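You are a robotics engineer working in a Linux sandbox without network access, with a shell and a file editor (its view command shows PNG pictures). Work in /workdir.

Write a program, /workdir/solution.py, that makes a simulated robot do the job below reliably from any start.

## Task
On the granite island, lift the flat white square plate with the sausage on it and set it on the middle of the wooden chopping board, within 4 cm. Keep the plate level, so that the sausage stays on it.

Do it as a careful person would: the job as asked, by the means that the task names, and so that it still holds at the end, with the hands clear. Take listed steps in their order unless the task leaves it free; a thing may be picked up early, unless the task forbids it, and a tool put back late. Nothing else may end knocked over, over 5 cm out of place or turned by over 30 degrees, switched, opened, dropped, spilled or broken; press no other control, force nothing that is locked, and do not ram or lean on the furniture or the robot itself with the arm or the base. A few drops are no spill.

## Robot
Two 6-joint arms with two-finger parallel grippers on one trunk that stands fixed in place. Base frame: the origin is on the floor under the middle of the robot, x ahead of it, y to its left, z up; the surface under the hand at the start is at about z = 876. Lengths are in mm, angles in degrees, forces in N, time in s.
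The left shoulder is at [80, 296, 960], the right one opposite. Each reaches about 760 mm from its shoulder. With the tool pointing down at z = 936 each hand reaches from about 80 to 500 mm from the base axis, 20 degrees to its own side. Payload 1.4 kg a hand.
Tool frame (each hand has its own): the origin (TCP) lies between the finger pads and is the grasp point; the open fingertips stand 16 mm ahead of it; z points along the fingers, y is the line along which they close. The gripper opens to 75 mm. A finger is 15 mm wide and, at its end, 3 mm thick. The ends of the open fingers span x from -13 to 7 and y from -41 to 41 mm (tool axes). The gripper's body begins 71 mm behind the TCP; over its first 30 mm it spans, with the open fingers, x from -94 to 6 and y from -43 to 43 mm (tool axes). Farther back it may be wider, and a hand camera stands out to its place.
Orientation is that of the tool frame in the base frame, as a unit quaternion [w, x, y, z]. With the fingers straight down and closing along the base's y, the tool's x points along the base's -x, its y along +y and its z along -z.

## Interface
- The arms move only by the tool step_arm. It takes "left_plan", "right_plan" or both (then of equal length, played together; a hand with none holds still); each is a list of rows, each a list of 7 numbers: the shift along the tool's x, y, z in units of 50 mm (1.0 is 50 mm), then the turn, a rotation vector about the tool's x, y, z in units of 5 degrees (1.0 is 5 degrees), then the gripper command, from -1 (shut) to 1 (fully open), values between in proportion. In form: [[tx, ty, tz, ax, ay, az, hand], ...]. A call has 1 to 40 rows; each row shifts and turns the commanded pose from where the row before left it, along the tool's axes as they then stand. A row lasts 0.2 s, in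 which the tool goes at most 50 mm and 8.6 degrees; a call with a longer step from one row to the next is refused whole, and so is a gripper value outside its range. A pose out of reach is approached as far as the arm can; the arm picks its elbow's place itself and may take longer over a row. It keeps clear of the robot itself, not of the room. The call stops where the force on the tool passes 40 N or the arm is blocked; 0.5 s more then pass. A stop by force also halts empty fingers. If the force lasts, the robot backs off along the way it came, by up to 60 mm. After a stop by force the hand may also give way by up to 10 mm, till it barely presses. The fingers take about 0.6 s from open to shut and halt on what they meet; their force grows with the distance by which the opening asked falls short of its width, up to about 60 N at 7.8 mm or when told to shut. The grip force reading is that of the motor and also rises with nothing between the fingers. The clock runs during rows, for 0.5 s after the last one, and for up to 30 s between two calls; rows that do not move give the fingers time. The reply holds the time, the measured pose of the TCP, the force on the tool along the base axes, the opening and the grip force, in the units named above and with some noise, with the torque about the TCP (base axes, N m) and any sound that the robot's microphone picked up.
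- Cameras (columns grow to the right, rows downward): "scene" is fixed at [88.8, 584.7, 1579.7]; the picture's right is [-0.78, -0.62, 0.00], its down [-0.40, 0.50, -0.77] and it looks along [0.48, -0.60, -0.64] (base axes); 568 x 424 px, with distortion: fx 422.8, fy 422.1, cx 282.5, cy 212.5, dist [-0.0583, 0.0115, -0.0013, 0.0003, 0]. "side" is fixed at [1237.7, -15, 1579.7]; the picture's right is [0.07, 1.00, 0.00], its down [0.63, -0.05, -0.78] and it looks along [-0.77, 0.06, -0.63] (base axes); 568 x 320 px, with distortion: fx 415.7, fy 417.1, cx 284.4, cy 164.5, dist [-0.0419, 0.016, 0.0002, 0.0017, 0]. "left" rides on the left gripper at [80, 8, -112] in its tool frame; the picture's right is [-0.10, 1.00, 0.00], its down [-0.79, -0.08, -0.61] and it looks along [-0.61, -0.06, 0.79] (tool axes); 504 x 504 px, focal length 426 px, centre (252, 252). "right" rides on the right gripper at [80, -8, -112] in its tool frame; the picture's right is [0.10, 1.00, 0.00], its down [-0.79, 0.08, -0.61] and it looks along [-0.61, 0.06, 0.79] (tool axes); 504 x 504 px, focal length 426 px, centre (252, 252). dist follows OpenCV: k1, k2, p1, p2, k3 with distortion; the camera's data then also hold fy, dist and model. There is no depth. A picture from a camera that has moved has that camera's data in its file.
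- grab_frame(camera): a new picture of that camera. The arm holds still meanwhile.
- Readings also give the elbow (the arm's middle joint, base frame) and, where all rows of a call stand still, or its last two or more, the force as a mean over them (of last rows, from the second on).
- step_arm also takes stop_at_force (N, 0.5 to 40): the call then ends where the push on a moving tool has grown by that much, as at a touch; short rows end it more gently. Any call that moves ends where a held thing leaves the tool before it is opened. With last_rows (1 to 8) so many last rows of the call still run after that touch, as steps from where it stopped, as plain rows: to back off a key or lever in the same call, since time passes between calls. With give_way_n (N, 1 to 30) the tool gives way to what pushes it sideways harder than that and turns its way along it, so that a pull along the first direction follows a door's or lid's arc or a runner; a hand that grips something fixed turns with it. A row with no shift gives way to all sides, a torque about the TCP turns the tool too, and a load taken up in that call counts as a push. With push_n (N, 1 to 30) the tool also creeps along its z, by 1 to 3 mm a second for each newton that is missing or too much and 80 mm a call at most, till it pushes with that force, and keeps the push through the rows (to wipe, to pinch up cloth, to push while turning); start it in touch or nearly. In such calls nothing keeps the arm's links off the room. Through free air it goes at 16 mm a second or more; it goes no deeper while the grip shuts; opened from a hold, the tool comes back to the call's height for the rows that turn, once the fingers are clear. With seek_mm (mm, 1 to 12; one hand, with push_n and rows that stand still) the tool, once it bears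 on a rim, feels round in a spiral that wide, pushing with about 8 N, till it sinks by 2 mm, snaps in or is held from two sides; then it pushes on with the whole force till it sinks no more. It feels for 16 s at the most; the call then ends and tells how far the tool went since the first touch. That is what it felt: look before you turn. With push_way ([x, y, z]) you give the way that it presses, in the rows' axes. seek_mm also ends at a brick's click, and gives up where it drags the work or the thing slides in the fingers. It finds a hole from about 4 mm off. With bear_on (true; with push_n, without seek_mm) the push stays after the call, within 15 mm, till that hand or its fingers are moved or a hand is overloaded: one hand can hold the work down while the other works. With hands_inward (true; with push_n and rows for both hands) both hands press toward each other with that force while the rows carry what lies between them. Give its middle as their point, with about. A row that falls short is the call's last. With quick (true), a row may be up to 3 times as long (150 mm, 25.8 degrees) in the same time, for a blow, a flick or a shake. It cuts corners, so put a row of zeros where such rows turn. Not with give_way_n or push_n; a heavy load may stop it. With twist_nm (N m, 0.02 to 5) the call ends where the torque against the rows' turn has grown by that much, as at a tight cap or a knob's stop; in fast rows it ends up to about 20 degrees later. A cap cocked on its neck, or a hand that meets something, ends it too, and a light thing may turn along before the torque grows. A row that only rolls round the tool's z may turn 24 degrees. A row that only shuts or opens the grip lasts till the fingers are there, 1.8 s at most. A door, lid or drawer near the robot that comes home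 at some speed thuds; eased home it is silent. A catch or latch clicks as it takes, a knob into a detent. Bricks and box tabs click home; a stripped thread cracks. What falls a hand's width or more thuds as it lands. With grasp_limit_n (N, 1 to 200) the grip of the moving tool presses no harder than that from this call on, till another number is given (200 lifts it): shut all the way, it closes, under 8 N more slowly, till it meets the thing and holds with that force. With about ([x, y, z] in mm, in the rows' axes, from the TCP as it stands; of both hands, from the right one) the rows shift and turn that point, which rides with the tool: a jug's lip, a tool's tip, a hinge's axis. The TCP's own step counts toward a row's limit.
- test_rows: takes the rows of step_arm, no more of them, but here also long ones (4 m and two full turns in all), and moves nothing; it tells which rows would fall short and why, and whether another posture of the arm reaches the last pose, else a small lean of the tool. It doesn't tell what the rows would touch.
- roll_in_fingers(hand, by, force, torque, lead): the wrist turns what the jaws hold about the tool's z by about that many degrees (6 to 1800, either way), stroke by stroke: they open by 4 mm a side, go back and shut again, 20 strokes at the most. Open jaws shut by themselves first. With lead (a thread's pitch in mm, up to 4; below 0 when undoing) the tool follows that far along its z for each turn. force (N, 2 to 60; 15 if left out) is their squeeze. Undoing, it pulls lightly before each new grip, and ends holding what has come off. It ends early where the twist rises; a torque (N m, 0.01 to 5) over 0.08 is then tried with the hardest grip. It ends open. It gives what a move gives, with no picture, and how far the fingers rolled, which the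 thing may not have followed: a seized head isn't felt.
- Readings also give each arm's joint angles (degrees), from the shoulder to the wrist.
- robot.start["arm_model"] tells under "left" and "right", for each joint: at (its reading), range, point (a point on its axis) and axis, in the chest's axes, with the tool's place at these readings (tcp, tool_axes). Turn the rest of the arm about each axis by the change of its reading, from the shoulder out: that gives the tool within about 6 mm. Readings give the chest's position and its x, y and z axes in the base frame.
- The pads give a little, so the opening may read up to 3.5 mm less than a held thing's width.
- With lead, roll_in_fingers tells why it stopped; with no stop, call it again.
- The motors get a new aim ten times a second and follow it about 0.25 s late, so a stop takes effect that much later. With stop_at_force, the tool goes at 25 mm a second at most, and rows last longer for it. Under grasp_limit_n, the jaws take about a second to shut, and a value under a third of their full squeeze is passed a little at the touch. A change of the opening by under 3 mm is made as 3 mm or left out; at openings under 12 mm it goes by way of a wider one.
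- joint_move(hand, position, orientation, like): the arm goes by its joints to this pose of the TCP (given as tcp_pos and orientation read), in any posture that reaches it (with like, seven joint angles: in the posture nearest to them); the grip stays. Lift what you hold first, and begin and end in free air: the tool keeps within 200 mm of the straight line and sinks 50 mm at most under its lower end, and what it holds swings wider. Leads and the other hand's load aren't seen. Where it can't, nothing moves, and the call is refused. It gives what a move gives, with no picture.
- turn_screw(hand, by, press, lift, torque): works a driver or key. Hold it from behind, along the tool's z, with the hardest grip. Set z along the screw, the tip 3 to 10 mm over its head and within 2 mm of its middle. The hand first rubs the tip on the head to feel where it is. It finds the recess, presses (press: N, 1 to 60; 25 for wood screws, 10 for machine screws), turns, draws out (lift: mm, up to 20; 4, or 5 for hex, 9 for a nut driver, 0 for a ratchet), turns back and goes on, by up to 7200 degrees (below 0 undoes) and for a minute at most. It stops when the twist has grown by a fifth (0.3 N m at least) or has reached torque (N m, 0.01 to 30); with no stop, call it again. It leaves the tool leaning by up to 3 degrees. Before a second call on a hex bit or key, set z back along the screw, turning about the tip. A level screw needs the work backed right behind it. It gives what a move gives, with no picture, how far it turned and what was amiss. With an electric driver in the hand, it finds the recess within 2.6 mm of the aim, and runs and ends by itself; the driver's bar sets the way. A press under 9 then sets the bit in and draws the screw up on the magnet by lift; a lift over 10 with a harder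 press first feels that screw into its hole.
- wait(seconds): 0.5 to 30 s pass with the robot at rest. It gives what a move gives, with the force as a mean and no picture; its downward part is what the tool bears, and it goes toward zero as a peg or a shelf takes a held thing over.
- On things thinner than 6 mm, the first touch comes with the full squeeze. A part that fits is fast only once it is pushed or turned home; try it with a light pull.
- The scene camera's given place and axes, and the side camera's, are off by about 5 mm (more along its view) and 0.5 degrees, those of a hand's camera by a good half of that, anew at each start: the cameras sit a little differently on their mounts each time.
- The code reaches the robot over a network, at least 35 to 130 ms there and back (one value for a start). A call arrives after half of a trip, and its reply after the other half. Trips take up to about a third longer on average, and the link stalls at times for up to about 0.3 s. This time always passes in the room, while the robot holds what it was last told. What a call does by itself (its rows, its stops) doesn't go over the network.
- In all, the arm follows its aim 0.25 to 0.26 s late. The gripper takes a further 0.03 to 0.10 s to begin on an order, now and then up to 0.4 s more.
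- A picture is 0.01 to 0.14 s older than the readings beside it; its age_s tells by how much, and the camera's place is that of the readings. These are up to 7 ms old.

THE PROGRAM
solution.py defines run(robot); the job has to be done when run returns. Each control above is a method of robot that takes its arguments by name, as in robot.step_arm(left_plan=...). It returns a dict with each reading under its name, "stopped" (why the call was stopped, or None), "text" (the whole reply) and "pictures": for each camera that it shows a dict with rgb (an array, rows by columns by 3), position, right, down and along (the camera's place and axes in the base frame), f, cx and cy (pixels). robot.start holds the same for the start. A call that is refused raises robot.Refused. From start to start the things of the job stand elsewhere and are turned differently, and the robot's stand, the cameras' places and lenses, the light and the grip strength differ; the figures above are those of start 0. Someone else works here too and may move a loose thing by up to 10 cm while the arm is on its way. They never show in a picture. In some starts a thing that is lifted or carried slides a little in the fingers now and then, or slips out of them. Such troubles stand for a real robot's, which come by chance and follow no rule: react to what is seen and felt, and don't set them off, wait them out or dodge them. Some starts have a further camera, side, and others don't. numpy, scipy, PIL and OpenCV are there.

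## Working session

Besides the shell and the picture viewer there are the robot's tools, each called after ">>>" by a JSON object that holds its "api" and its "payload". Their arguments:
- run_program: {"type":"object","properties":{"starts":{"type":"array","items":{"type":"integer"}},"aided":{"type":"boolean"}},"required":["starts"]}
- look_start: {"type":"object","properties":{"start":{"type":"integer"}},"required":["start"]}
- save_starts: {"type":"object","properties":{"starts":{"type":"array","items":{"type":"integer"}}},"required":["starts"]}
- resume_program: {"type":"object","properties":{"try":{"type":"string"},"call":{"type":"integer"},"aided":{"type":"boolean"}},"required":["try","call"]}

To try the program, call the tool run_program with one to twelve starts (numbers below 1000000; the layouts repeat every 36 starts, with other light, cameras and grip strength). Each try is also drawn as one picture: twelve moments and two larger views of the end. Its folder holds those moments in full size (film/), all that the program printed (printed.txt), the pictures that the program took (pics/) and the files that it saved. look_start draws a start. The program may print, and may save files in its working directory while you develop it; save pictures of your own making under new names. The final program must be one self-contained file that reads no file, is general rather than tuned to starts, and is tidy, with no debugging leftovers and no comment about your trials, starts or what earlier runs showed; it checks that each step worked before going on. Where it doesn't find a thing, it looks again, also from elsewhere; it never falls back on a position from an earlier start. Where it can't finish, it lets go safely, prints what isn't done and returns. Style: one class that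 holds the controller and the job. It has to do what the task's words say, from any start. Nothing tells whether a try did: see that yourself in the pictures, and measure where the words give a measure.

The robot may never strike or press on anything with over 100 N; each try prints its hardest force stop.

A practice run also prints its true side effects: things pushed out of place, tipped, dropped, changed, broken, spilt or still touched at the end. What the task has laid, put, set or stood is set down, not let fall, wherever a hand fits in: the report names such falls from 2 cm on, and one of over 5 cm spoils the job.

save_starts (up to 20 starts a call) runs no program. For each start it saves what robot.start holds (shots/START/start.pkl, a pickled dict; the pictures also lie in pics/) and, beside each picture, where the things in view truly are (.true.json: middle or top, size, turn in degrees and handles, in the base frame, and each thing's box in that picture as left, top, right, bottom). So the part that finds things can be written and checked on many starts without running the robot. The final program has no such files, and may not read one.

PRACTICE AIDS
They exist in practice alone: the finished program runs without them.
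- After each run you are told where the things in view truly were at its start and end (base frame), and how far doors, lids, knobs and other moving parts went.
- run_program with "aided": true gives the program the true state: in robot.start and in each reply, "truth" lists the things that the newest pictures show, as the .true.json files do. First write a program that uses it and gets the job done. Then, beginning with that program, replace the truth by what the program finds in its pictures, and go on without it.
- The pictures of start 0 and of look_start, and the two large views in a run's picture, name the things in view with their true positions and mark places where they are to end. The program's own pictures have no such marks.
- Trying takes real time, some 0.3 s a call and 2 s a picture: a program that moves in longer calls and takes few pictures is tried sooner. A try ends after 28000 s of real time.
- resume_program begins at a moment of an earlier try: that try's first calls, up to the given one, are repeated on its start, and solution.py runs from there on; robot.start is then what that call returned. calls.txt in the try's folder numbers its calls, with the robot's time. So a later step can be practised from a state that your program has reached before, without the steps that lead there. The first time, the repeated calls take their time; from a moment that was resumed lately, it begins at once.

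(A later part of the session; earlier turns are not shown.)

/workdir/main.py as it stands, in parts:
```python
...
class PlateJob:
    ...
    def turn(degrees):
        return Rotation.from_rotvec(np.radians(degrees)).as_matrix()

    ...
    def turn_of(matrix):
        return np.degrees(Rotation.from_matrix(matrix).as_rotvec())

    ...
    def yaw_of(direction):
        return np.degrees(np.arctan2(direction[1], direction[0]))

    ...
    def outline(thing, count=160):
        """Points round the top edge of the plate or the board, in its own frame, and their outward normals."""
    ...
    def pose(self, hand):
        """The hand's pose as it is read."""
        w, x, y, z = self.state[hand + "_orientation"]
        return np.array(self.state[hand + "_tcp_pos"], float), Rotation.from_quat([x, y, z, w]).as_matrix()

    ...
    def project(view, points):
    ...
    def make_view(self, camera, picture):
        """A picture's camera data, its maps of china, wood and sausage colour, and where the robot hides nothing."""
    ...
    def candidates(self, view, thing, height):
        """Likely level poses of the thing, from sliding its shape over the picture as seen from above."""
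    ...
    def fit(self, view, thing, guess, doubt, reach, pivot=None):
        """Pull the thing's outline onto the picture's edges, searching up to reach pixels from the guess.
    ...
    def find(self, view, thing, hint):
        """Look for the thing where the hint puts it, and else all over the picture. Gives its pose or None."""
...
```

```bash
cd /workdir && head -24 runs/040_start12048/dev.txt | cut -c1-200; python - <<'E'
import pickle,numpy as np
np.set_printoptions(precision=1,suppress=True,linewidth=200)
L=pickle.load(open('runs/040_start12048/log.pkl','rb'))
for e in L['log']:
    if 'left' in e['pics']:
        for f in e['fits']: print(e['tag'],f['pose'][0],{k:round(float(f[k]),2) for k in('support','agree','fill','meat','valid')})
E
```

```text
rise r t1.4 [ 296. -246.  990.] lag [-1.  0. -5.] trim0 oz0 [-0.  1.  0.] Fz -3.5 gap 75.0 0.1  
work r t3.0 [ 251. -400.  994.] lag [ 1.  0. -1.] trim0 oz0 [-0. -0. -0.] Fz -1.6 gap 75.0 0.0  
   #0 scene plate [521. -52. 931.] [-0.6  0.1  0.6] s1.00 a1.00   TRUE [528.0, -37.0, 925.0] 90.0 0
   #0 scene board [628. 306. 936.] [-0.1  0.  21.5] s0.79 a0.99   TRUE [630.0, 314.0, 936.0] 22.0 None
   #1 side plate [528. -42. 935.] [-0.2  0.4  0.9] s1.00 a1.00   TRUE [528.0, -37.0, 925.0] 90.0 0
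   #1 side board [628. 306. 937.] [-0.   0.1 21.6] s1.00 a1.00   TRUE [630.0, 314.0, 936.0] 22.0 None
rise l t5.3 [301. 247. 989.] lag [ 0.  0. -6.] trim0 oz0 [0. 1. 0.] Fz -3.6 gap 75.0 0.1  
go_to l t8.9 [ 330.  202. 1031.] lag [-0.  2.  1.] trim0 oz0 [1. 0. 1.] Fz 1.9 gap 32.0 0.1  
grip (1, 0)
pick l t10.8 [ 372.   35. 1060.] lag [ 0.  2. -0.] trim0 oz0 [ 0.  0. -0.] Fz -2.4 gap 32.0 0.1  
   #2 left plate [589. -81. 936.] [-7.3 -4.8 -0.1] s0.47 a0.62  tool [-112.   36.  248.] TRUE [528.0, -37.0, 925.0] 90.0 0
go_to l t12.9 [ 330.  201. 1030.] lag [-0.  1.  0.] trim0 oz0 [1. 0. 0.] Fz 2.4 gap 32.0 0.0  
   #3 scene plate [525. -47. 935.] [-0.6  0.2  0.6] s1.00 a1.00   TRUE [528.0, -37.0, 925.0] 90.0 0
   #3 scene board [628. 306. 936.] [-0.1  0.  21.5] s0.80 a0.98   TRUE [630.0, 314.0, 936.0] 22.0 None
   #4 side plate [526. -46. 936.] [-0.2  0.4  0.9] s1.00 a1.00   TRUE [528.0, -37.0, 925.0] 90.0 0
   #4 side board [629. 306. 938.] [-0.   0.1 21.7] s1.00 a1.00   TRUE [630.0, 314.0, 936.0] 22.0 None
go_to l t14.4 [ 330.  201. 1030.] lag [-0.  1. -0.] trim0 oz0 [1. 0. 0.] Fz 1.9 gap 32.0 0.1  
grip (1, 0)
pick l t16.2 [ 372.   35. 1060.] lag [ 0.  0. -2.] trim0 oz0 [-0.  0. -1.] Fz -3.9 gap 32.0 0.1  
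   #5 left plate [641. -87. 928.] [-9.3  4.1 -5.5] s0.49 a0.60  tool [-119.   62.  294.] TRUE [528.0, -37.0, 925.0] 90.0 0
go_to l t18.1 [ 329.  200. 1030.] lag [-1.  0. -0.] trim0 oz0 [1. 0. 1.] Fz 1.8 gap 32.0 0.1  
   #6 scene plate [526. -46. 936.] [-0.7  0.1  0.6] s1.00 a1.00   TRUE [528.0, -37.0, 925.0] 90.0 0
   #6 scene board [628. 306. 936.] [-0.   0.  21.6] s0.80 a0.98   TRUE [630.0, 314.0, 936.0] 22.0 None
   #7 side plate [526. -46. 936.] [-0.2  0.4  0.9] s1.00 a1.00   TRUE [528.0, -37.0, 925.0] 90.0 0
2 [532.7 -43.9 936.6] {'support': 0.1, 'agree': 0.15, 'fill': 0.55, 'meat': 0.29, 'valid': 0.0}
2 [557.5 -23.2 940.1] {'support': 0.16, 'agree': 0.27, 'fill': 0.55, 'meat': 0.31, 'valid': 0.0}
2 [588.6 -80.8 935.9] {'support': 0.47, 'agree': 0.62, 'fill': 0.51, 'meat': 0.41, 'valid': 1.0}
2 [ 701.7 -177.8  934.8] {'support': 0.21, 'agree': 0.33, 'fill': 0.71, 'meat': 0.13, 'valid': 0.0}
2 [491.5 -98.8 941.2] {'support': 0.11, 'agree': 0.18, 'fill': 0.47, 'meat': 0.34, 'valid': 0.0}
5 [528.3 -68.2 954.2] {'support': 0.37, 'agree': 0.55, 'fill': 0.42, 'meat': 0.45, 'valid': 0.0}
5 [557.5 -22.5 940.4] {'support': 0.16, 'agree': 0.27, 'fill': 0.5, 'meat': 0.32, 'valid': 0.0}
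5 [640.8 -86.6 928.1] {'support': 0.49, 'agree': 0.6, 'fill': 0.59, 'meat': 0.34, 'valid': 1.0}
5 [ 698.1 -172.1  937.4] {'support': 0.23, 'agree': 0.35, 'fill': 0.69, 'meat': 0.16, 'valid': 0.0}
5 [490.6 -99.8 939.2] {'support': 0.11, 'agree': 0.17, 'fill': 0.43, 'meat': 0.32, 'valid': 0.0}
8 [526.4 -68.4 958.7] {'support': 0.39, 'agree': 0.57, 'fill': 0.41, 'meat': 0.44, 'valid': 1.0}
8 [557.3 -23.4 940.8] {'support': 0.17, 'agree': 0.28, 'fill': 0.47, 'meat': 0.32, 'valid': 0.0}
8 [642.6 -88.  923.7] {'support': 0.42, 'agree': 0.51, 'fill': 0.54, 'meat': 0.38, 'valid': 0.0}
8 [ 696.2 -171.5  938.4] {'support': 0.23, 'agree': 0.36, 'fill': 0.68, 'meat': 0.17, 'valid': 0.0}
8 [ 489.3 -100.8  939.1] {'support': 0.12, 'agree': 0.19, 'fill': 0.4, 'meat': 0.32, 'valid': 0.0}
11 [529.5 -69.  953.9] {'support': 0.38, 'agree': 0.55, 'fill': 0.42, 'meat': 0.44, 'valid': 1.0}
11 [558.  -23.  940.1] {'support': 0.16, 'agree': 0.26, 'fill': 0.5, 'meat': 0.31, 'valid': 0.0}
11 [646.4 -86.5 927.6] {'support': 0.41, 'agree': 0.51, 'fill': 0.61, 'meat': 0.33, 'valid': 0.0}
11 [ 692.5 -165.4  941.3] {'support': 0.23, 'agree': 0.35, 'fill': 0.68, 'meat': 0.17, 'valid': 0.0}
11 [ 489.8 -101.   938.5] {'support': 0.11, 'agree': 0.18, 'fill': 0.45, 'meat': 0.31, 'valid': 0.0}
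14 [528.2 -68.4 954. ] {'support': 0.38, 'agree': 0.55, 'fill': 0.4, 'meat': 0.46, 'valid': 1.0}
14 [558.3 -23.1 938.8] {'support': 0.17, 'agree': 0.28, 'fill': 0.5, 'meat': 0.31, 'valid': 0.0}
14 [638.2 -86.  925.7] {'support': 0.42, 'agree': 0.52, 'fill': 0.55, 'meat': 0.37, 'valid': 0.0}
14 [ 693.5 -173.9  937.5] {'support': 0.24, 'agree': 0.38, 'fill': 0.7, 'meat': 0.15, 'valid': 0.0}
14 [ 490.5 -100.   938.9] {'support': 0.11, 'agree': 0.17, 'fill': 0.42, 'meat': 0.33, 'valid': 0.0}
```

```bash
cd /workdir && grep -v 'board' runs/040_start1048/dev.txt | cut -c1-190
```

```text
rise r t1.4 [ 400. -300.  994.] lag [ 0. -1. -1.] trim0 oz0 [ 0. -0. -0.] Fz -2.9 gap 74.9 0.1  
work r t3.1 [ 252. -400.  995.] lag [ 2. -0. -0.] trim0 oz0 [-0.  1. -0.] Fz 2.9 gap 74.9 0.0  
   #0 scene plate [ 632. -125.  929.] [0.2 0.4 0.1] s0.87 a0.87   TRUE [628.0, -137.0, 925.0] 90.0 0
   #1 side plate [ 627. -137.  933.] [0.  0.5 0.5] s1.00 a1.00   TRUE [628.0, -137.0, 925.0] 90.0 0
rise l t5.2 [301. 244. 990.] lag [-1.  0. -4.] trim0 oz0 [ 0.  1. -0.] Fz -2.6 gap 74.9 0.0  
go_to l t8.8 [ 331.  202. 1030.] lag [1. 2. 0.] trim0 oz0 [0. 0. 0.] Fz -1.0 gap 31.9 0.0  
grip (0, 0)
pick l t11.0 [ 476.  -38. 1062.] lag [ 3. -2.  2.] trim0 oz0 [-0.  0. -0.] Fz -5.3 gap 31.9 0.0  
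   #2 left plate [ 628. -159.  956.] [-8.7 -0.6  1.8] s0.63 a0.99  tool [-118.    9.  186.] TRUE [628.0, -137.0, 925.0] 90.0 0
pick l t12.8 [ 482. -143.  971.] lag [-1.  2.  5.] trim0 oz-1 [-0.  1. -0.] Fz -1.4 gap 31.9 0.0  
   #3 left plate [ 625. -124.  937.] [-0.7  0.2  0.5] s0.50 a1.00  tool [-10.  36. 141.] TRUE [628.0, -137.0, 925.0] 90.0 0
pick l t14.1 [ 491. -151.  949.] lag [-3. -1.  8.] trim0 oz-3 [-1. -0.  0.] Fz 0.7 gap 31.9 0.0  
pick l t14.9 [ 494. -150.  947.] lag [-2. -2.  9.] trim0 oz-3 [-0. -1.  0.] Fz 2.6 gap 31.9 0.1  
   #4 left plate [ 630. -116.  937.] [-0.  -0.   0.6] s0.46 a1.00  tool [  3.  54. 122.] TRUE [628.0, -137.0, 925.0] 90.0 0
pick l t17.1 [ 528. -161.  982.] lag [ -8. -17.  46.] trim0 oz-4 [-5. -4. -1.] Fz 3.3 gap 31.9 0.1  
pick l t17.9 [ 530. -164.  979.] lag [0. 0. 0.] trim0 oz-4 [0. 0. 0.] Fz 3.0 gap 31.5 0.0 FAIL None ['left hand out of reach, approached as far as the arm can: row 1 (row 1: the arm is stret
withdraw l t19.1 [ 526. -162.  940.] lag [0. 0. 0.] trim0 oz-4 [0. 0. 0.] Fz -0.8 gap 31.9 0.1 FAIL stopped in row 4 (left hand): the force on the tool passed its limit at 40 N (the readings
withdraw l t20.2 [ 509. -162.  953.] lag [0. 0. 0.] trim0 oz-4 [0. 0. 0.] Fz -2.8 gap 31.9 0.0 FAIL None ['left hand out of reach, approached as far as the arm can: row 2 (row 2: the arm is 
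rise l t21.0 [ 507. -158.  948.] lag [0. 0. 0.] trim0 oz-4 [0. 0. 0.] Fz -5.1 gap 32.3 0.6 FAIL None ['left hand out of reach, approached as far as the arm can: row 1 (row 1: the arm is stre
go_to l t24.2 [ 329.  196. 1036.] lag [-1. -4.  6.] trim0 oz-4 [-6. -4.  0.] Fz 1.1 gap 31.9 0.0  
   #5 scene plate [ 630. -121.  934.] [0.1 0.3 1.1] s0.86 a0.86   TRUE [630.0, -138.0, 925.0] 91.0 0
   #6 side plate [ 629. -119.  936.] [0.1 0.5 1.4] s1.00 a1.00   TRUE [630.0, -138.0, 925.0] 91.0 0
go_to l t25.8 [ 326.  202. 1022.] lag [-4.  2. -8.] trim0 oz-4 [ 0.  1. -0.] Fz -2.2 gap 31.9 0.1  
grip (1, -8)
pick l t28.4 [ 489.  -43. 1068.] lag [-1.  6. -6.] trim0 oz-4 [0. 0. 0.] Fz -3.4 gap 31.9 0.1  
   #7 left plate [ 626. -114.  937.] [0.7 0.2 2.2] s0.66 a0.95  tool [-84. -12. 194.] TRUE [630.0, -138.0, 925.0] 91.0 0
pick l t30.1 [ 483. -148.  969.] lag [-3.  5. -9.] trim0 oz-7 [ 1.  1. -0.] Fz -1.2 gap 31.9 0.1  
   #8 left plate [ 626. -123.  936.] [-0.7  0.2  1.2] s0.47 a1.00  tool [ 14.  43. 136.] TRUE [630.0, -138.0, 925.0] 91.0 0
pick l t31.1 [ 490. -153.  957.] lag [-6.  0. -3.] trim0 oz-7 [-0.  1.  0.] Fz 2.5 gap 31.9 0.1  
pick l t31.9 [ 493. -150.  950.] lag [-6. -1. -3.] trim0 oz-7 [-0.  0.  0.] Fz 1.4 gap 31.9 0.0  
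   #9 left plate [ 631. -117.  937.] [ 0.2 -0.1  1.5] s0.42 a0.94  tool [ 18.  54. 121.] TRUE [630.0, -138.0, 925.0] 91.0 0
pick l t33.8 [ 531. -146.  951.] lag [-8. -1.  0.] trim0 oz-8 [-1. -0. -0.] Fz -0.1 gap 31.9 0.1  
pick l t34.6 [ 533. -147.  951.] lag [-8. -2.  4.] trim0 oz-8 [-1. -1. -0.] Fz 1.7 gap 31.9 0.1  
   #10 left plate [ 629. -119.  936.] [ 0.1 -0.3  1.7] s0.35 a1.00  tool [10. 36. 86.] TRUE [630.0, -138.0, 925.0] 91.0 0
pick l t36.9 [ 534. -147.  939.] lag [-6.  0.  1.] trim0 oz-7 [-0. -1. -0.] Fz 1.6 gap 3.0 53.1  
   #11 left plate [ 632. -118.  938.] [0.  0.6 1.5] s0.26 a0.81  tool [ 9. 49. 84.] TRUE [635.0, -138.0, 925.0] 91.0 0
carry l t39.5 [ 534. -144.  961.] lag [ -9.   3. -76.] trim0 oz-7 [ 6.  8. -2.] Fz -7.3 gap 2.7 53.0  
   #12 scene plate [ 629. -111.  956.] [1.7 2.2 0.4] s0.66 a0.79   TRUE [635.0, -136.0, 941.0] 91.0 2
   #13 side plate [ 634. -117.  952.] [1.4 1.8 1.4] s0.92 a1.00   TRUE [635.0, -136.0, 941.0] 91.0 2
   #14 left plate [ 632. -116.  959.] [1.3 1.  1.5] s0.23 a0.71  tool [ 9. 49. 84.] d[ 0.1  0.6 -0.3] TRUE [635.0, -136.0, 941.0] 91.0 2
carry l t41.5 [ 534. -148.  967.] lag [ -9.  -0. -81.] trim3 oz-11 [ 7.  8. -3.] Fz -7.0 gap 2.7 52.9  
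   #15 scene plate [ 633. -117.  961.] [-0.4  0.8  1. ] s0.68 a0.80   TRUE [636.0, -139.0, 948.0] 91.0 0
   #16 side plate [ 635. -119.  959.] [-0.2  0.5  1.3] s0.93 a1.00   TRUE [636.0, -139.0, 948.0] 91.0 0
   #17 left plate [ 632. -117.  963.] [0.  0.7 1.5] s0.24 a0.73  tool [10. 48. 85.] d[0.3 0.8 0.1] TRUE [636.0, -139.0, 948.0] 91.0 0
carry l t43.5 [ 534. -149.  985.] lag [ -7.  -2. -76.] trim10 oz-13 [ 6.  8. -3.] Fz -6.7 gap 2.7 52.8  
   #18 scene plate [ 635. -121.  977.] [-0.5  0.5  0.9] s0.67 a0.79   TRUE [637.0, -140.0, 967.0] 91.0 0
   #19 side plate [ 636. -121.  977.] [-0.   0.2  0.7] s0.93 a1.00   TRUE [637.0, -140.0, 967.0] 91.0 0
   #20 left plate [ 634. -120.  978.] [-0.4  0.6  1.2] s0.23 a0.71  tool [10. 48. 84.] d[0.1 0.9 0.2] TRUE [637.0, -140.0, 967.0] 91.0 0
carry l t45.9 [562. -98. 978.] lag [-12.   0. -78.] trim7 oz-14 [ 6.  8. -2.] Fz -4.5 gap 2.7 53.0  
   #21 scene plate [660. -71. 970.] [-1.1  0.8  1.3] s0.53 a0.63   TRUE [663.0, -91.0, 958.0] 92.0 1
   #22 side plate [662. -71. 969.] [-0.9  0.4  1.6] s0.92 a1.00   TRUE [663.0, -91.0, 958.0] 92.0 1
   #23 left plate [664. -67. 971.] [-0.6 -0.   2.5] s0.25 a0.78  tool [10. 48. 84.] d[0.3 0.8 0.4] TRUE [663.0, -91.0, 958.0] 92.0 1
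carry l t48.3 [595. -44. 981.] lag [-11.   0. -80.] trim10 oz-14 [ 6. 10. -2.] Fz -3.6 gap 2.7 53.4  
   #24 scene plate [693. -15. 973.] [-0.6  0.6  4. ] s0.59 a0.70   TRUE [695.0, -35.0, 960.0] 93.0 1
   #25 side plate [694. -16. 972.] [-0.5  0.6  3.4] s0.91 a1.00   TRUE [695.0, -35.0, 960.0] 93.0 1
   #26 left plate [694. -14. 974.] [-0.2  0.   4.1] s0.25 a0.78  tool [10. 48. 84.] d[0.4 0.8 0.4] TRUE [695.0, -35.0, 960.0] 93.0 1
carry l t50.9 [628.  10. 980.] lag [-10.  -1. -85.] trim11 oz-14 [ 5. 11. -2.] Fz -2.9 gap 2.7 53.0  
   #27 scene plate [727.  40. 971.] [-0.8  0.4  4.6] s0.59 a0.71   TRUE [729.0, 21.0, 959.0] 95.0 1
   #28 side plate [727.  41. 971.] [-0.3  0.5  4.6] s0.91 a1.00   TRUE [729.0, 21.0, 960.0] 95.0 1
   #29 left plate [727.  42. 974.] [ 0.  -0.2  5.5] s0.25 a0.77  tool [11. 49. 84.] d[0.4 0.5 0.6] TRUE [729.0, 21.0, 960.0] 95.0 1
carry l t53.4 [658.  68. 984.] lag [-12.  -1. -87.] trim12 oz-16 [ 5. 12. -1.] Fz -4.7 gap 2.7 52.4  
   #30 scene plate [756.  98. 976.] [-0.2  0.5  6.2] s0.62 a0.75   TRUE [758.0, 79.0, 963.0] 96.0 1
   #31 side plate [757.  98. 974.] [-0.1  0.7  6.4] s0.91 a1.00   TRUE [758.0, 79.0, 963.0] 96.0 1
   #32 left plate [756. 100. 975.] [0.  0.1 7. ] s0.24 a0.76  tool [10. 48. 84.] d[0.3 0.9 0.5] TRUE [758.0, 79.0, 963.0] 96.0 1
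set_down l t61.2 [738. 226. 964.] lag [-1.  2. -2.] trim11 oz-15 [ 2. -1. -0.] Fz 1.2 gap 2.7 52.9  
set_down l t62.5 [738. 226. 963.] lag [-2.  2.  6.] trim13 oz-15 [ 2. -1. -0.] Fz 3.4 gap 2.7 52.4  
   #33 scene plate [836. 259. 961.] [ 0.3 -0.9 10. ] s0.82 a1.00   TRUE [838.0, 240.0, 948.0] 100.0 1
   #34 side plate [835. 261. 960.] [ 0.5 -0.8 10.1] s0.89 a1.00   TRUE [838.0, 240.0, 948.0] 100.0 1
   #35 left plate [835. 261. 958.] [ 1.5 -1.4  9.5] s0.21 a0.63  tool [ 9. 48. 84.] d[ 0.2  0.8 -0.2] TRUE [838.0, 240.0, 948.0] 100.0 1
let_go l t65.3 [741. 228. 977.] lag [1. 1. 7.] trim13 oz-11 [ 1. -3.  0.] Fz 0.4 gap 31.9 0.1  
withdraw l t67.0 [701. 212. 976.] lag [4. 9. 3.] trim13 oz-11 [ 0. -2.  1.] Fz 0.6 gap 31.9 0.0  
withdraw l t68.4 [ 677.  197. 1037.] lag [ -3.   3. -23.] trim13 oz-11 [ 1.  2. -0.] Fz -2.7 gap 32.3 0.1  
go_to l t71.2 [ 330.  200. 1025.] lag [ 0. -0. -5.] trim13 oz-11 [0. 1. 0.] Fz 2.5 gap 32.3 0.1  
   #36 scene plate [842. 257. 955.] [-0.  -0.3 10. ] s1.00 a1.00   TRUE [838.0, 240.0, 947.0] 100.0 0
   #37 side plate [835. 262. 957.] [ 0.5  0.6 10.1] s1.00 a1.00   TRUE [838.0, 240.0, 947.0] 100.0 0
```

```bash
cd /workdir && cat > rv.py <<'E'
import pickle,numpy as np,cv2,glob,importlib,sys
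import main
np.set_printoptions(precision=1,suppress=True,linewidth=200)
def job(L,e,mod=main):
    J=mod.PlateJob.__new__(mod.PlateJob); J.state=e['state']; J.arm_model=L['arm_model']; J.skew=e['skew']; J.offset=e['offset']; J.mounts=e['mounts']; J.held=e['held']; J.board=None
    c=list(e['pics'])[0]
    return J,J.make_view(c,e['pics'][c]),e['pics'][c]['rgb']
def draw(J,v,img,pose,col,thing='plate'):
    for p in J.project(v,pose[0]+J.outline(thing)[0]@pose[1].T):
        if abs(p).max()<3000: cv2.circle(img,(int(p[0]),int(p[1])),1,col,-1)
E
python - <<'E'
from rv import *
L=pickle.load(open('runs/040_start12048/log.pkl','rb'))
e=L['log'][2]
J,v,rgb=job(L,e)
img=rgb.copy()
T=(np.array([528,-37,936.]),np.eye(3))
draw(J,v,img,T,(0,255,0))
draw(J,v,img,e['fits'][0]['pose'],(0,0,255))
draw(J,v,img,e['fits'][2]['pose'],(255,0,255))
w=(np.dstack([v['colour']['plate']]*3)*200+np.dstack([0*v['clear'],0*v['clear'],55*(1-v['clear'])])).astype(np.uint8)
c=(np.dstack([v['contrast']['plate']]*3).clip(0,1)*255).astype(np.uint8)
cv2.imwrite('v/a.png',np.hstack([img,w,c])[...,::-1])
for reach in (30,45,60,80):
    f=J.fit(v,'plate',e['fits'][0]['guess'],main.LOOSE,reach); print(reach,f['pose'][0],J.turn_of(f['pose'][1]),f['support'],f['agree'])
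E
```

```text
30 [532.7 -43.9 936.6] [ 0.8 -0.8 -3.1] 0.1 0.1509433962264151
45 [517.9 -65.5 970.9] [-5.4 -4.2  0.8] 0.6375 0.9622641509433962
60 [517.9 -65.5 970.9] [-5.4 -4.2  0.8] 0.6375 0.9622641509433962
80 [517.9 -65.5 970.9] [-5.4 -4.2  0.8] 0.6375 0.9622641509433962
```

View /workdir/v/a.png

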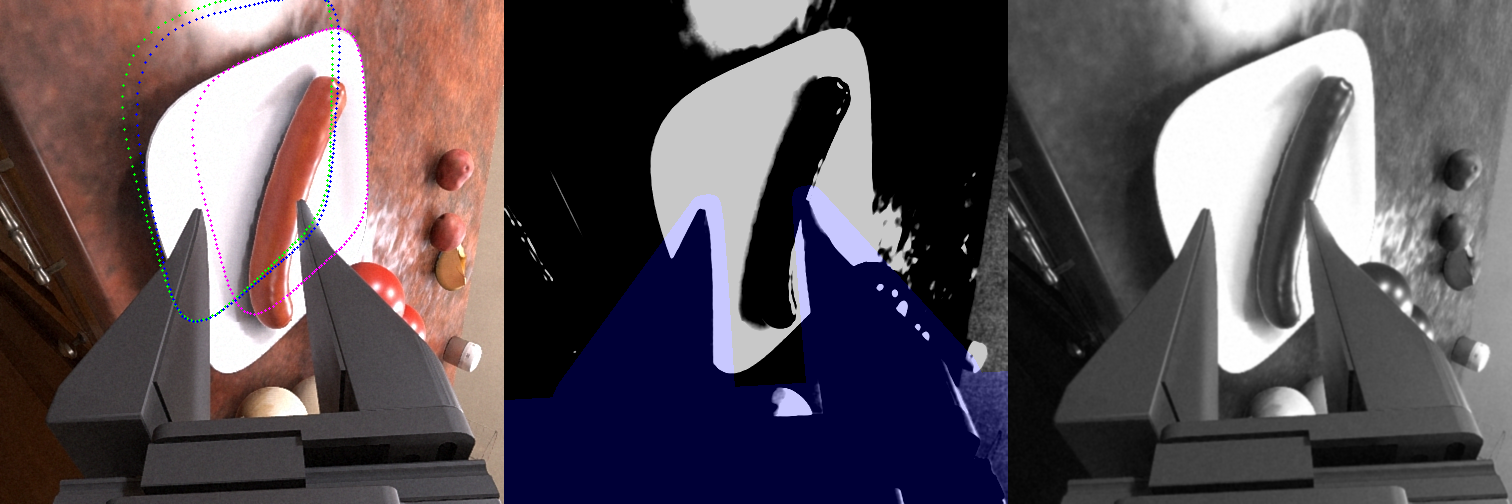

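```bash
cd /workdir && nproc && cat > mkset.py <<'E'
from rv import *
out=[]
for d in sorted(glob.glob('runs/*/log.pkl')):
    try: L=pickle.load(open(d,'rb'))
    except Exception as x: continue
    if 'arm_model' not in L: continue
    for e in L['log']:
        if 'left' in e['pics'] and e.get('truth') and 'mounts' in e:
            t=[t for t in e['truth'] if t['name']=='square plate']
            if not t or e['held'] is not None: break
            out.append((d,dict(arm_model=L['arm_model']),{k:e[k] for k in('pics','state','skew','offset','mounts','held')},t[0]))
            break
print(len(out))
seen={};
for o in out: seen[o[0].split('start')[1]]=o
out=list(seen.values())
res=[]
for d,L,e,t in out:
    J,v,rgb=job(L,e)
    T=(np.array(t['centre'])+[0,0,11.],J.turn([0,0,t['yaw']-90]))
    f=max((J.fit(v,'plate',T,main.LOOSE,r) for r in(30,50,80)),key=lambda f:f['support'])
    a=(T[0]-v['position']);b=(f['pose'][0]-v['position'])
    ang=np.degrees(np.arccos(a@b/np.linalg.norm(a)/np.linalg.norm(b)))
    print(d[5:-8],f"s{f['support']:.2f} a{f['agree']:.2f} fill{f['fill']:.2f} m{f['meat']:.2f} ang{ang:.1f}",f['pose'][0]-T[0],J.turn_of(f['pose'][1]@T[1].T))
    if f['agree']>.8: res.append((d,L,e,f['pose']))
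pickle.dump(res,open('viewset.pkl','wb'));print(len(res))
E
python mkset.py
```

```text
2
70
009_start0 s0.61 a0.88 fill0.60 m0.33 ang3.4 [  5.3  16.1 -14. ] [1.3 2.  1.7]
024_start40 s0.59 a0.89 fill0.48 m0.40 ang4.6 [ -2.2 -20.9  19.8] [-8.4 -0.4  1.5]
010_start41 s0.71 a1.00 fill0.53 m0.39 ang0.2 [-5.4  3.1  5.1] [ 0.6  0.3 -1.4]
010_start42 s0.67 a1.00 fill0.47 m0.39 ang0.8 [-0.2 -5.8 -1.7] [ 0.   0.8 -0.9]
010_start43 s0.70 a0.99 fill0.51 m0.39 ang0.9 [ 6.3 -2.1  2.3] [-0.5 -0.2  1. ]
010_start44 s0.66 a0.99 fill0.52 m0.40 ang0.4 [ 2.3 -4.1 -3. ] [-0.5  0.8 -0.6]
016_start45 s0.65 a0.94 fill0.52 m0.39 ang3.2 [ -4.2 -12.9  14.7] [-3.1 -1.  -0.3]
010_start46 s0.72 a1.00 fill0.54 m0.39 ang0.5 [ 2. -5. -4.] [-2.8  1.2  0.9]
010_start47 s0.72 a0.99 fill0.55 m0.37 ang0.9 [ 1.6  3.9 -4. ] [ 1.1  0.2 -0.4]
016_start59 s0.63 a0.91 fill0.53 m0.37 ang2.5 [-2.  -8.6 12.6] [-2.7 -1.6  1.1]
016_start67 s0.71 a0.97 fill0.54 m0.39 ang1.1 [ 0.5 -5.5  3.9] [-0.3 -0.2 -1.1]
020_start48 s0.74 a1.00 fill0.51 m0.41 ang1.2 [  6.2  -0.1 -12. ] [0.9 1.2 0. ]
020_start49 s0.69 a0.96 fill0.48 m0.41 ang2.2 [-5.2 -4.6 15.2] [-5.9 -0.6  2.3]
020_start50 s0.69 a1.00 fill0.54 m0.38 ang3.8 [  3.2  18.9 -14. ] [2.  2.8 0.1]
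020_start51 s0.71 a1.00 fill0.54 m0.39 ang2.2 [ -9.1  -2.1 -10.2] [-0.9  3.2 -1.5]
020_start52 s0.74 a1.00 fill0.57 m0.35 ang2.1 [  4.1   5.4 -13.2] [-0.6  2.3  0.8]
020_start53 s0.68 a1.00 fill0.58 m0.32 ang2.0 [ -2.5   5.4 -10.2] [-1.3  2.   0.9]
020_start54 s0.76 a0.99 fill0.55 m0.37 ang4.1 [ -1.   10.9 -25.1] [ 3.5  3.9 -2.1]
024_start56 s0.66 a0.95 fill0.48 m0.42 ang4.6 [ -1.6 -10.1  27.4] [-5.  -2.8  1.7]
024_start60 s0.66 a0.95 fill0.54 m0.35 ang6.9 [ -3.1 -29.   30.6] [-5.6 -4.2  0.8]
031_start100 s0.51 a0.98 fill0.58 m0.31 ang1.7 [-1.4 10.4 -9.5] [ 1.8  0.4 -0.2]
035_start101 s0.62 a0.87 fill0.67 m0.23 ang2.0 [10.9 -6.5  8.9] [-1.2 -1.4  0.6]
036_start103 s0.63 a0.76 fill0.67 m0.28 ang0.8 [ 0.4 -4.7  6.3] [-0.8 -0.3 -0.8]
036_start104 s0.68 a0.83 fill0.62 m0.29 ang1.7 [ 5.3 11.2 -6.1] [0.4 0.7 0.9]
026_start107 s0.59 a0.98 fill0.51 m0.37 ang1.1 [4.4 1.3 5.1] [-1.1  0.3  0.4]
030_start110 s0.70 a1.00 fill0.50 m0.39 ang2.3 [ 2.8 -7.4 11.2] [-1.3 -1.1  0.5]
029_start111 s0.59 a0.90 fill0.61 m0.26 ang3.4 [  2.6  11.3 -15. ] [0.  3.  1.2]
040_start10056 s0.69 a1.00 fill0.53 m0.38 ang0.9 [ 3.5 -0.  -8.7] [ 0.6  1.3 -0.1]
040_start1048 s0.63 a0.99 fill0.45 m0.44 ang4.8 [ -0.  -21.9  20.4] [-8.8 -0.6  1.7]
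040_start12048 s0.64 a0.96 fill0.50 m0.41 ang7.6 [-10.  -28.5  34.9] [-5.4 -4.2  0.8]
29
```

```bash
cd /workdir && cat > tview.py <<'E'
from rv import *
import time
S=pickle.load(open('viewset.pkl','rb'))
rng=np.random.default_rng(0)
def find2(J,view,thing,hint,reaches,swings):
    best,least=None,.3
    gs=[hint]
    for a in swings:
        for ax in (0,1):
            for sg in(1,-1):
                R=J.turn(a*sg*view['axes'][:,ax]); gs.append((view['position']+R@(hint[0]-view['position']),R@hint[1]))
    for g in gs+J.candidates(view,thing,hint[0][2]):
        for r in reaches:
            f=J.fit(view,thing,g,main.LOOSE,r)
            if f['fill']>.35 and f['meat']>.1 and f['valid'] and f['support']>max(least,.45-.15*(f['agree']>.85)):
                best,least=f['pose'],f['support']+.04
                if f['agree']>.9: return best
    return best
opts={'old':lambda J,v,h:J.find(v,'plate',h),'30,70':lambda J,v,h:find2(J,v,'plate',h,(30,70),()),'30,60,100':lambda J,v,h:find2(J,v,'plate',h,(30,60,100),()),'40 sw8':lambda J,v,h:find2(J,v,'plate',h,(40,),(8,))}
for ang in (5,8,11,14):
    ok={k:0 for k in opts};wrong=dict(ok);tt=dict(ok);n=0
    for d,L,e,P in S:
        J,v,rgb=job(L,e)
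        for rep in range(2):
            ax=rng.normal(size=3);ax-=.7*v['axes'][:,2]*(ax@v['axes'][:,2]);ax/=np.linalg.norm(ax)
            R=J.turn(ang*ax);sh=rng.normal(size=3)*6
            T=(np.array([P[0][0],P[0][1],936.]),J.turn([0,0,J.yaw_of(P[1][:,0])]))
            # make the view exact, then spoil it
            Q=T[1]@P[1].T
            w=dict(v);w['axes']=R@Q@v['axes'];w['position']=T[0]+Q@(v['position']-P[0])+sh
            exp=w['position']+R@Q@(P[0]-v['position'])
            n+=1
            for k,fn in opts.items():
                t=time.time();p=fn(J,w,T);tt[k]+=time.time()-t
                if p is not None:
                    if np.linalg.norm(p[0]-exp)<8: ok[k]+=1
                    else: wrong[k]+=1
    print(ang,n,{k:(ok[k],wrong[k],round(tt[k]/n,2)) for k in opts},flush=True)
E
python tview.py
```

```text
5 58 {'old': (54, 0, 0.08), '30,70': (58, 0, 0.11), '30,60,100': (58, 0, 0.15), '40 sw8': (58, 0, 0.11)}
8 58 {'old': (44, 3, 0.12), '30,70': (57, 1, 0.13), '30,60,100': (58, 0, 0.17), '40 sw8': (57, 0, 0.13)}
11 58 {'old': (25, 6, 0.15), '30,70': (48, 3, 0.22), '30,60,100': (52, 4, 0.27), '40 sw8': (58, 0, 0.15)}
14 58 {'old': (17, 5, 0.15), '30,70': (34, 4, 0.24), '30,60,100': (42, 5, 0.33), '40 sw8': (45, 1, 0.18)}
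```

```bash
cd /workdir && python - <<'E'
from rv import *
L=pickle.load(open('runs/040_start1048/log.pkl','rb'))
print(L['arm_model']['left']['range'])
for m in L['moves'][3:22]:
    s=m['state']; print(s['time'],np.array(s['left_tcp_pos']),'cmd',m['command'][0],np.array(s['left_joint angles']),'elb',np.array(s['left_elbow']),m['offset'])
    if not m['ok']: print('    ',[l for l in s['text'].split('\n') if 'reach' in l or 'stopped' in l])
E
cat runs/039_start1048/calls.txt | head -30; cat kin.py | head -60
```

```text
[[-148.0, 173.0], [-88.0, 118.0], [0.0, 0.0], [2.0, 175.0], [-88.0, 88.0], [2.0, 178.0], [-118.0, 118.0]]
8.8 [ 330.6  201.7 1030.4] cmd [ 330.  200. 1030.] [ 45.5 -27.1   0.  132.1  33.8 124.2 -57.4] elb [ -10.   371.1 1195.1] [0. 0. 0.]
11.0 [ 476.1  -38.3 1062.1] cmd [ 473.5  -36.6 1060.6] [ 53.2  37.8   0.   53.6  50.2 128.7 -51. ] elb [ 169.   154.  1167.9] [0. 0. 0.]
12.8 [ 482.3 -142.6  971.2] cmd [ 482.9 -144.1  966.1] [ 60.2  59.2   0.   42.9  31.  139.2 -45. ] elb [ 183.    85.9 1095. ] [ 0.7 23.9 -1.4]
14.1 [ 491.1 -150.9  948.9] cmd [ 493.7 -150.   941.2] [ 59.8  61.4   0.   45.   23.9 138.5 -47.1] elb [ 187.    81.8 1086.1] [ 2.9 29.8 -3.1]
14.9 [ 493.8 -150.   947.2] cmd [ 495.8 -147.5  938.6] [ 59.4  61.4   0.   45.1  23.8 137.7 -47.5] elb [ 187.9   83.  1087. ] [ 2.9 29.8 -3.1]
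17.1 [ 527.9 -161.4  981.8] cmd [ 536.1 -144.5  935.5] [ 57.1  69.5   0.   24.4  28.7 135.1 -50.5] elb [ 205.    76.1 1052. ] [-0.1 28.5 -4.4]
17.9 [ 529.5 -164.3  978.9] cmd [ 529.5 -164.3  978.9] [ 57.1  71.8   0.   20.8  29.5 135.2 -50.9] elb [ 207.1   73.  1043.1] [-0.1 28.5 -4.4]
     ['left hand out of reach, approached as far as the arm can: row 1 (row 1: the arm is stretched; short by 4.0 mm and 5.0 degrees)']
19.1 [ 526.  -161.7  939.5] cmd [ 526.  -161.7  939.5] [ 57.3  73.8   0.   23.7  29.4 135.6 -50.7] elb [ 208.1   70.1 1034.1] [-0.1 28.5 -4.4]
     ['stopped in row 4 (left hand): the force on the tool passed its limit at 40 N (the readings are from after the stop); the commanded pose is now the measured one']
20.2 [ 508.9 -161.7  953.1] cmd [ 508.9 -161.7  953.1] [ 58.7  73.    0.   20.6  36.8 136.3 -49.5] elb [ 201.9   67.  1037. ] [-0.1 28.5 -4.4]
     ['left hand out of reach, approached as far as the arm can: row 2 (row 2: the arm is stretched; short by 12.0 mm and 0.0 degrees)']
21.0 [ 506.9 -158.3  947.6] cmd [ 506.9 -158.3  947.6] [ 58.7  75.    0.   16.8  40.8 136.2 -49.4] elb [ 203.    65.3 1027.9] [-0.1 28.5 -4.4]
     ['left hand out of reach, approached as far as the arm can: row 1 (row 1: the arm is stretched; short by 12.0 mm and 0.0 degrees)']
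24.2 [ 329.   195.6 1035.6] cmd [ 330.  200. 1030.] [ 46.6 -31.1   0.  135.8  27.5 124.3 -56. ] elb [ -20.1  385.1 1185.8] [-0.1 28.5 -4.4]
25.8 [ 326.2  202.  1021.9] cmd [ 330.  200. 1030.] [ 46.1 -27.9   0.  134.3  32.7 124.2 -57.3] elb [ -12.1  374.9 1193.1] [-0.1 28.5 -4.4]
28.4 [ 489.1  -42.8 1067.7] cmd [ 490.3  -48.5 1073.5] [ 50.6  30.4   0.   66.3  34.9 119.8 -55.1] elb [ 157.1  181.  1188.2] [-0.1 28.5 -4.4]
30.1 [ 483.2 -147.5  969.4] cmd [ 486.4 -152.6  978.7] [ 59.4  51.    0.   59.6  15.5 131.8 -50.6] elb [ 175.2  106.2 1126. ] [ 2.1 25.3 -6.7]
31.1 [ 489.5 -153.1  956.6] cmd [ 495.9 -153.3  959.6] [ 59.1  52.6   0.   61.3   9.6 131.7 -51.3] elb [ 178.   103.1 1120. ] [ 4.5 29.1 -7.2]
31.9 [ 493.  -149.8  950.1] cmd [ 499.2 -148.4  953.4] [ 58.7  52.6   0.   62.9   7.6 131.3 -52.5] elb [ 178.8  103.9 1120. ] [ 4.5 29.1 -7.2]
33.8 [ 531.4 -146.4  950.6] cmd [ 539.5 -145.   950.4] [ 55.   57.9   0.   53.1  10.8 128.  -54.4] elb [ 200.   100.1 1100.2] [ 2.  27.6 -7.5]
34.6 [ 533.4 -147.4  950.6] cmd [ 541.3 -145.   947. ] [ 55.   58.8   0.   51.4  11.7 128.2 -54.5] elb [ 201.1   99.  1097.1] [ 2.  27.6 -7.5]
36.9 [ 533.7 -146.8  939.3] cmd [ 539.9 -146.8  937.8] [ 55.1  59.7   0.   52.5   9.7 129.  -55.2] elb [ 201.9   97.  1093.1] [ 1.  28.5 -7.4]
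1 1.4 s step_arm
2 3.1 s step_arm
3 3.2 s grab_frame
4 3.6 s grab_frame
5 5.3 s step_arm
6 8.8 s step_arm
7 8.9 s test_rows
8 11.1 s step_arm
9 11.1 s grab_frame
10 12.9 s step_arm
11 13.0 s grab_frame
12 14.2 s step_arm
13 15.0 s step_arm
14 15.7 s step_arm
15 15.8 s grab_frame
16 17.8 s step_arm
17 18.6 s step_arm
18 20.4 s step_arm
19 21.2 s step_arm
20 22.0 s step_arm
21 24.9 s step_arm
22 25.0 s grab_frame
23 25.3 s grab_frame
24 26.4 s step_arm
25 26.4 s test_rows
26 26.5 s test_rows
27 28.9 s step_arm
28 28.9 s grab_frame
29 30.6 s step_arm
30 30.6 s grab_frame
import numpy as np, pickle
from scipy.spatial.transform import Rotation as Rot
from scipy.optimize import least_squares
def fk(m,q,chest=np.array([0,0,960.])):
    R=np.eye(3);t=np.zeros(3);pts=[]
    for i in range(7):
        a=np.array(m['axis'][i]);p=np.array(m['point'][i])
        pts.append(R@p+t+chest)
        if not a.any(): continue
        r=Rot.from_rotvec(a/np.linalg.norm(a)*np.radians(q[i]-m['at'][i])).as_matrix()
        t=t+R@(p-r@p);R=R@r
    return R@np.array(m['tcp'])+t+chest, R@np.array(m['tool_axes']).T, np.array(pts)
def ik(m,p,R,q0=None):
    idx=[0,1,3,4,5,6];rg=np.array(m['range'])[idx]
    q=np.array(m['at'] if q0 is None else q0,float)
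    def f(x):
        q[idx]=x;pp,RR,_=fk(m,q)
        return np.r_[pp-p,np.degrees(Rot.from_matrix(RR@R.T).as_rotvec())*3]
    r=least_squares(f,np.clip(q[idx],rg[:,0]+.1,rg[:,1]-.1),bounds=(rg[:,0],rg[:,1]))
    q[idx]=r.x
    return q.copy(),np.linalg.norm(r.fun)
def side(yaw,pitch,cam=1):
    y,p=np.radians([yaw,pitch])
    z=np.array([np.cos(y)*np.cos(p),np.sin(y)*np.cos(p),-np.sin(p)])
    x=cam*np.array([-np.sin(y),np.cos(y),0])
    return np.c_[x,np.cross(z,x),z]
if __name__=='__main__':
    np.set_printoptions(precision=0,suppress=True)
    m=pickle.load(open('shots/0/start.pkl','rb'))['arm_model']['left']
    for cam in(-1,1):
      for name,p,yaw in [('a',(430,13,930),0),('b',(430,-87,930),0),('c',(530,-137,930),0),('pre',(370,13,960),0),('B1',(445,321,950),0),('B2',(736,243,950),0),('B3',(670,385,950),0),('B4',(490,228,950),0),('look',(330,150,1100),0)]:
        for pitch in (20,35):
            q,e=ik(m,np.array(p),side(yaw,pitch,cam),[20,20,0,80,0,90,cam*80])
            print(cam,name,pitch,q,round(e,1),fk(m,q)[2][3:].tolist() and fk(m,q)[2][3:].ravel())
```

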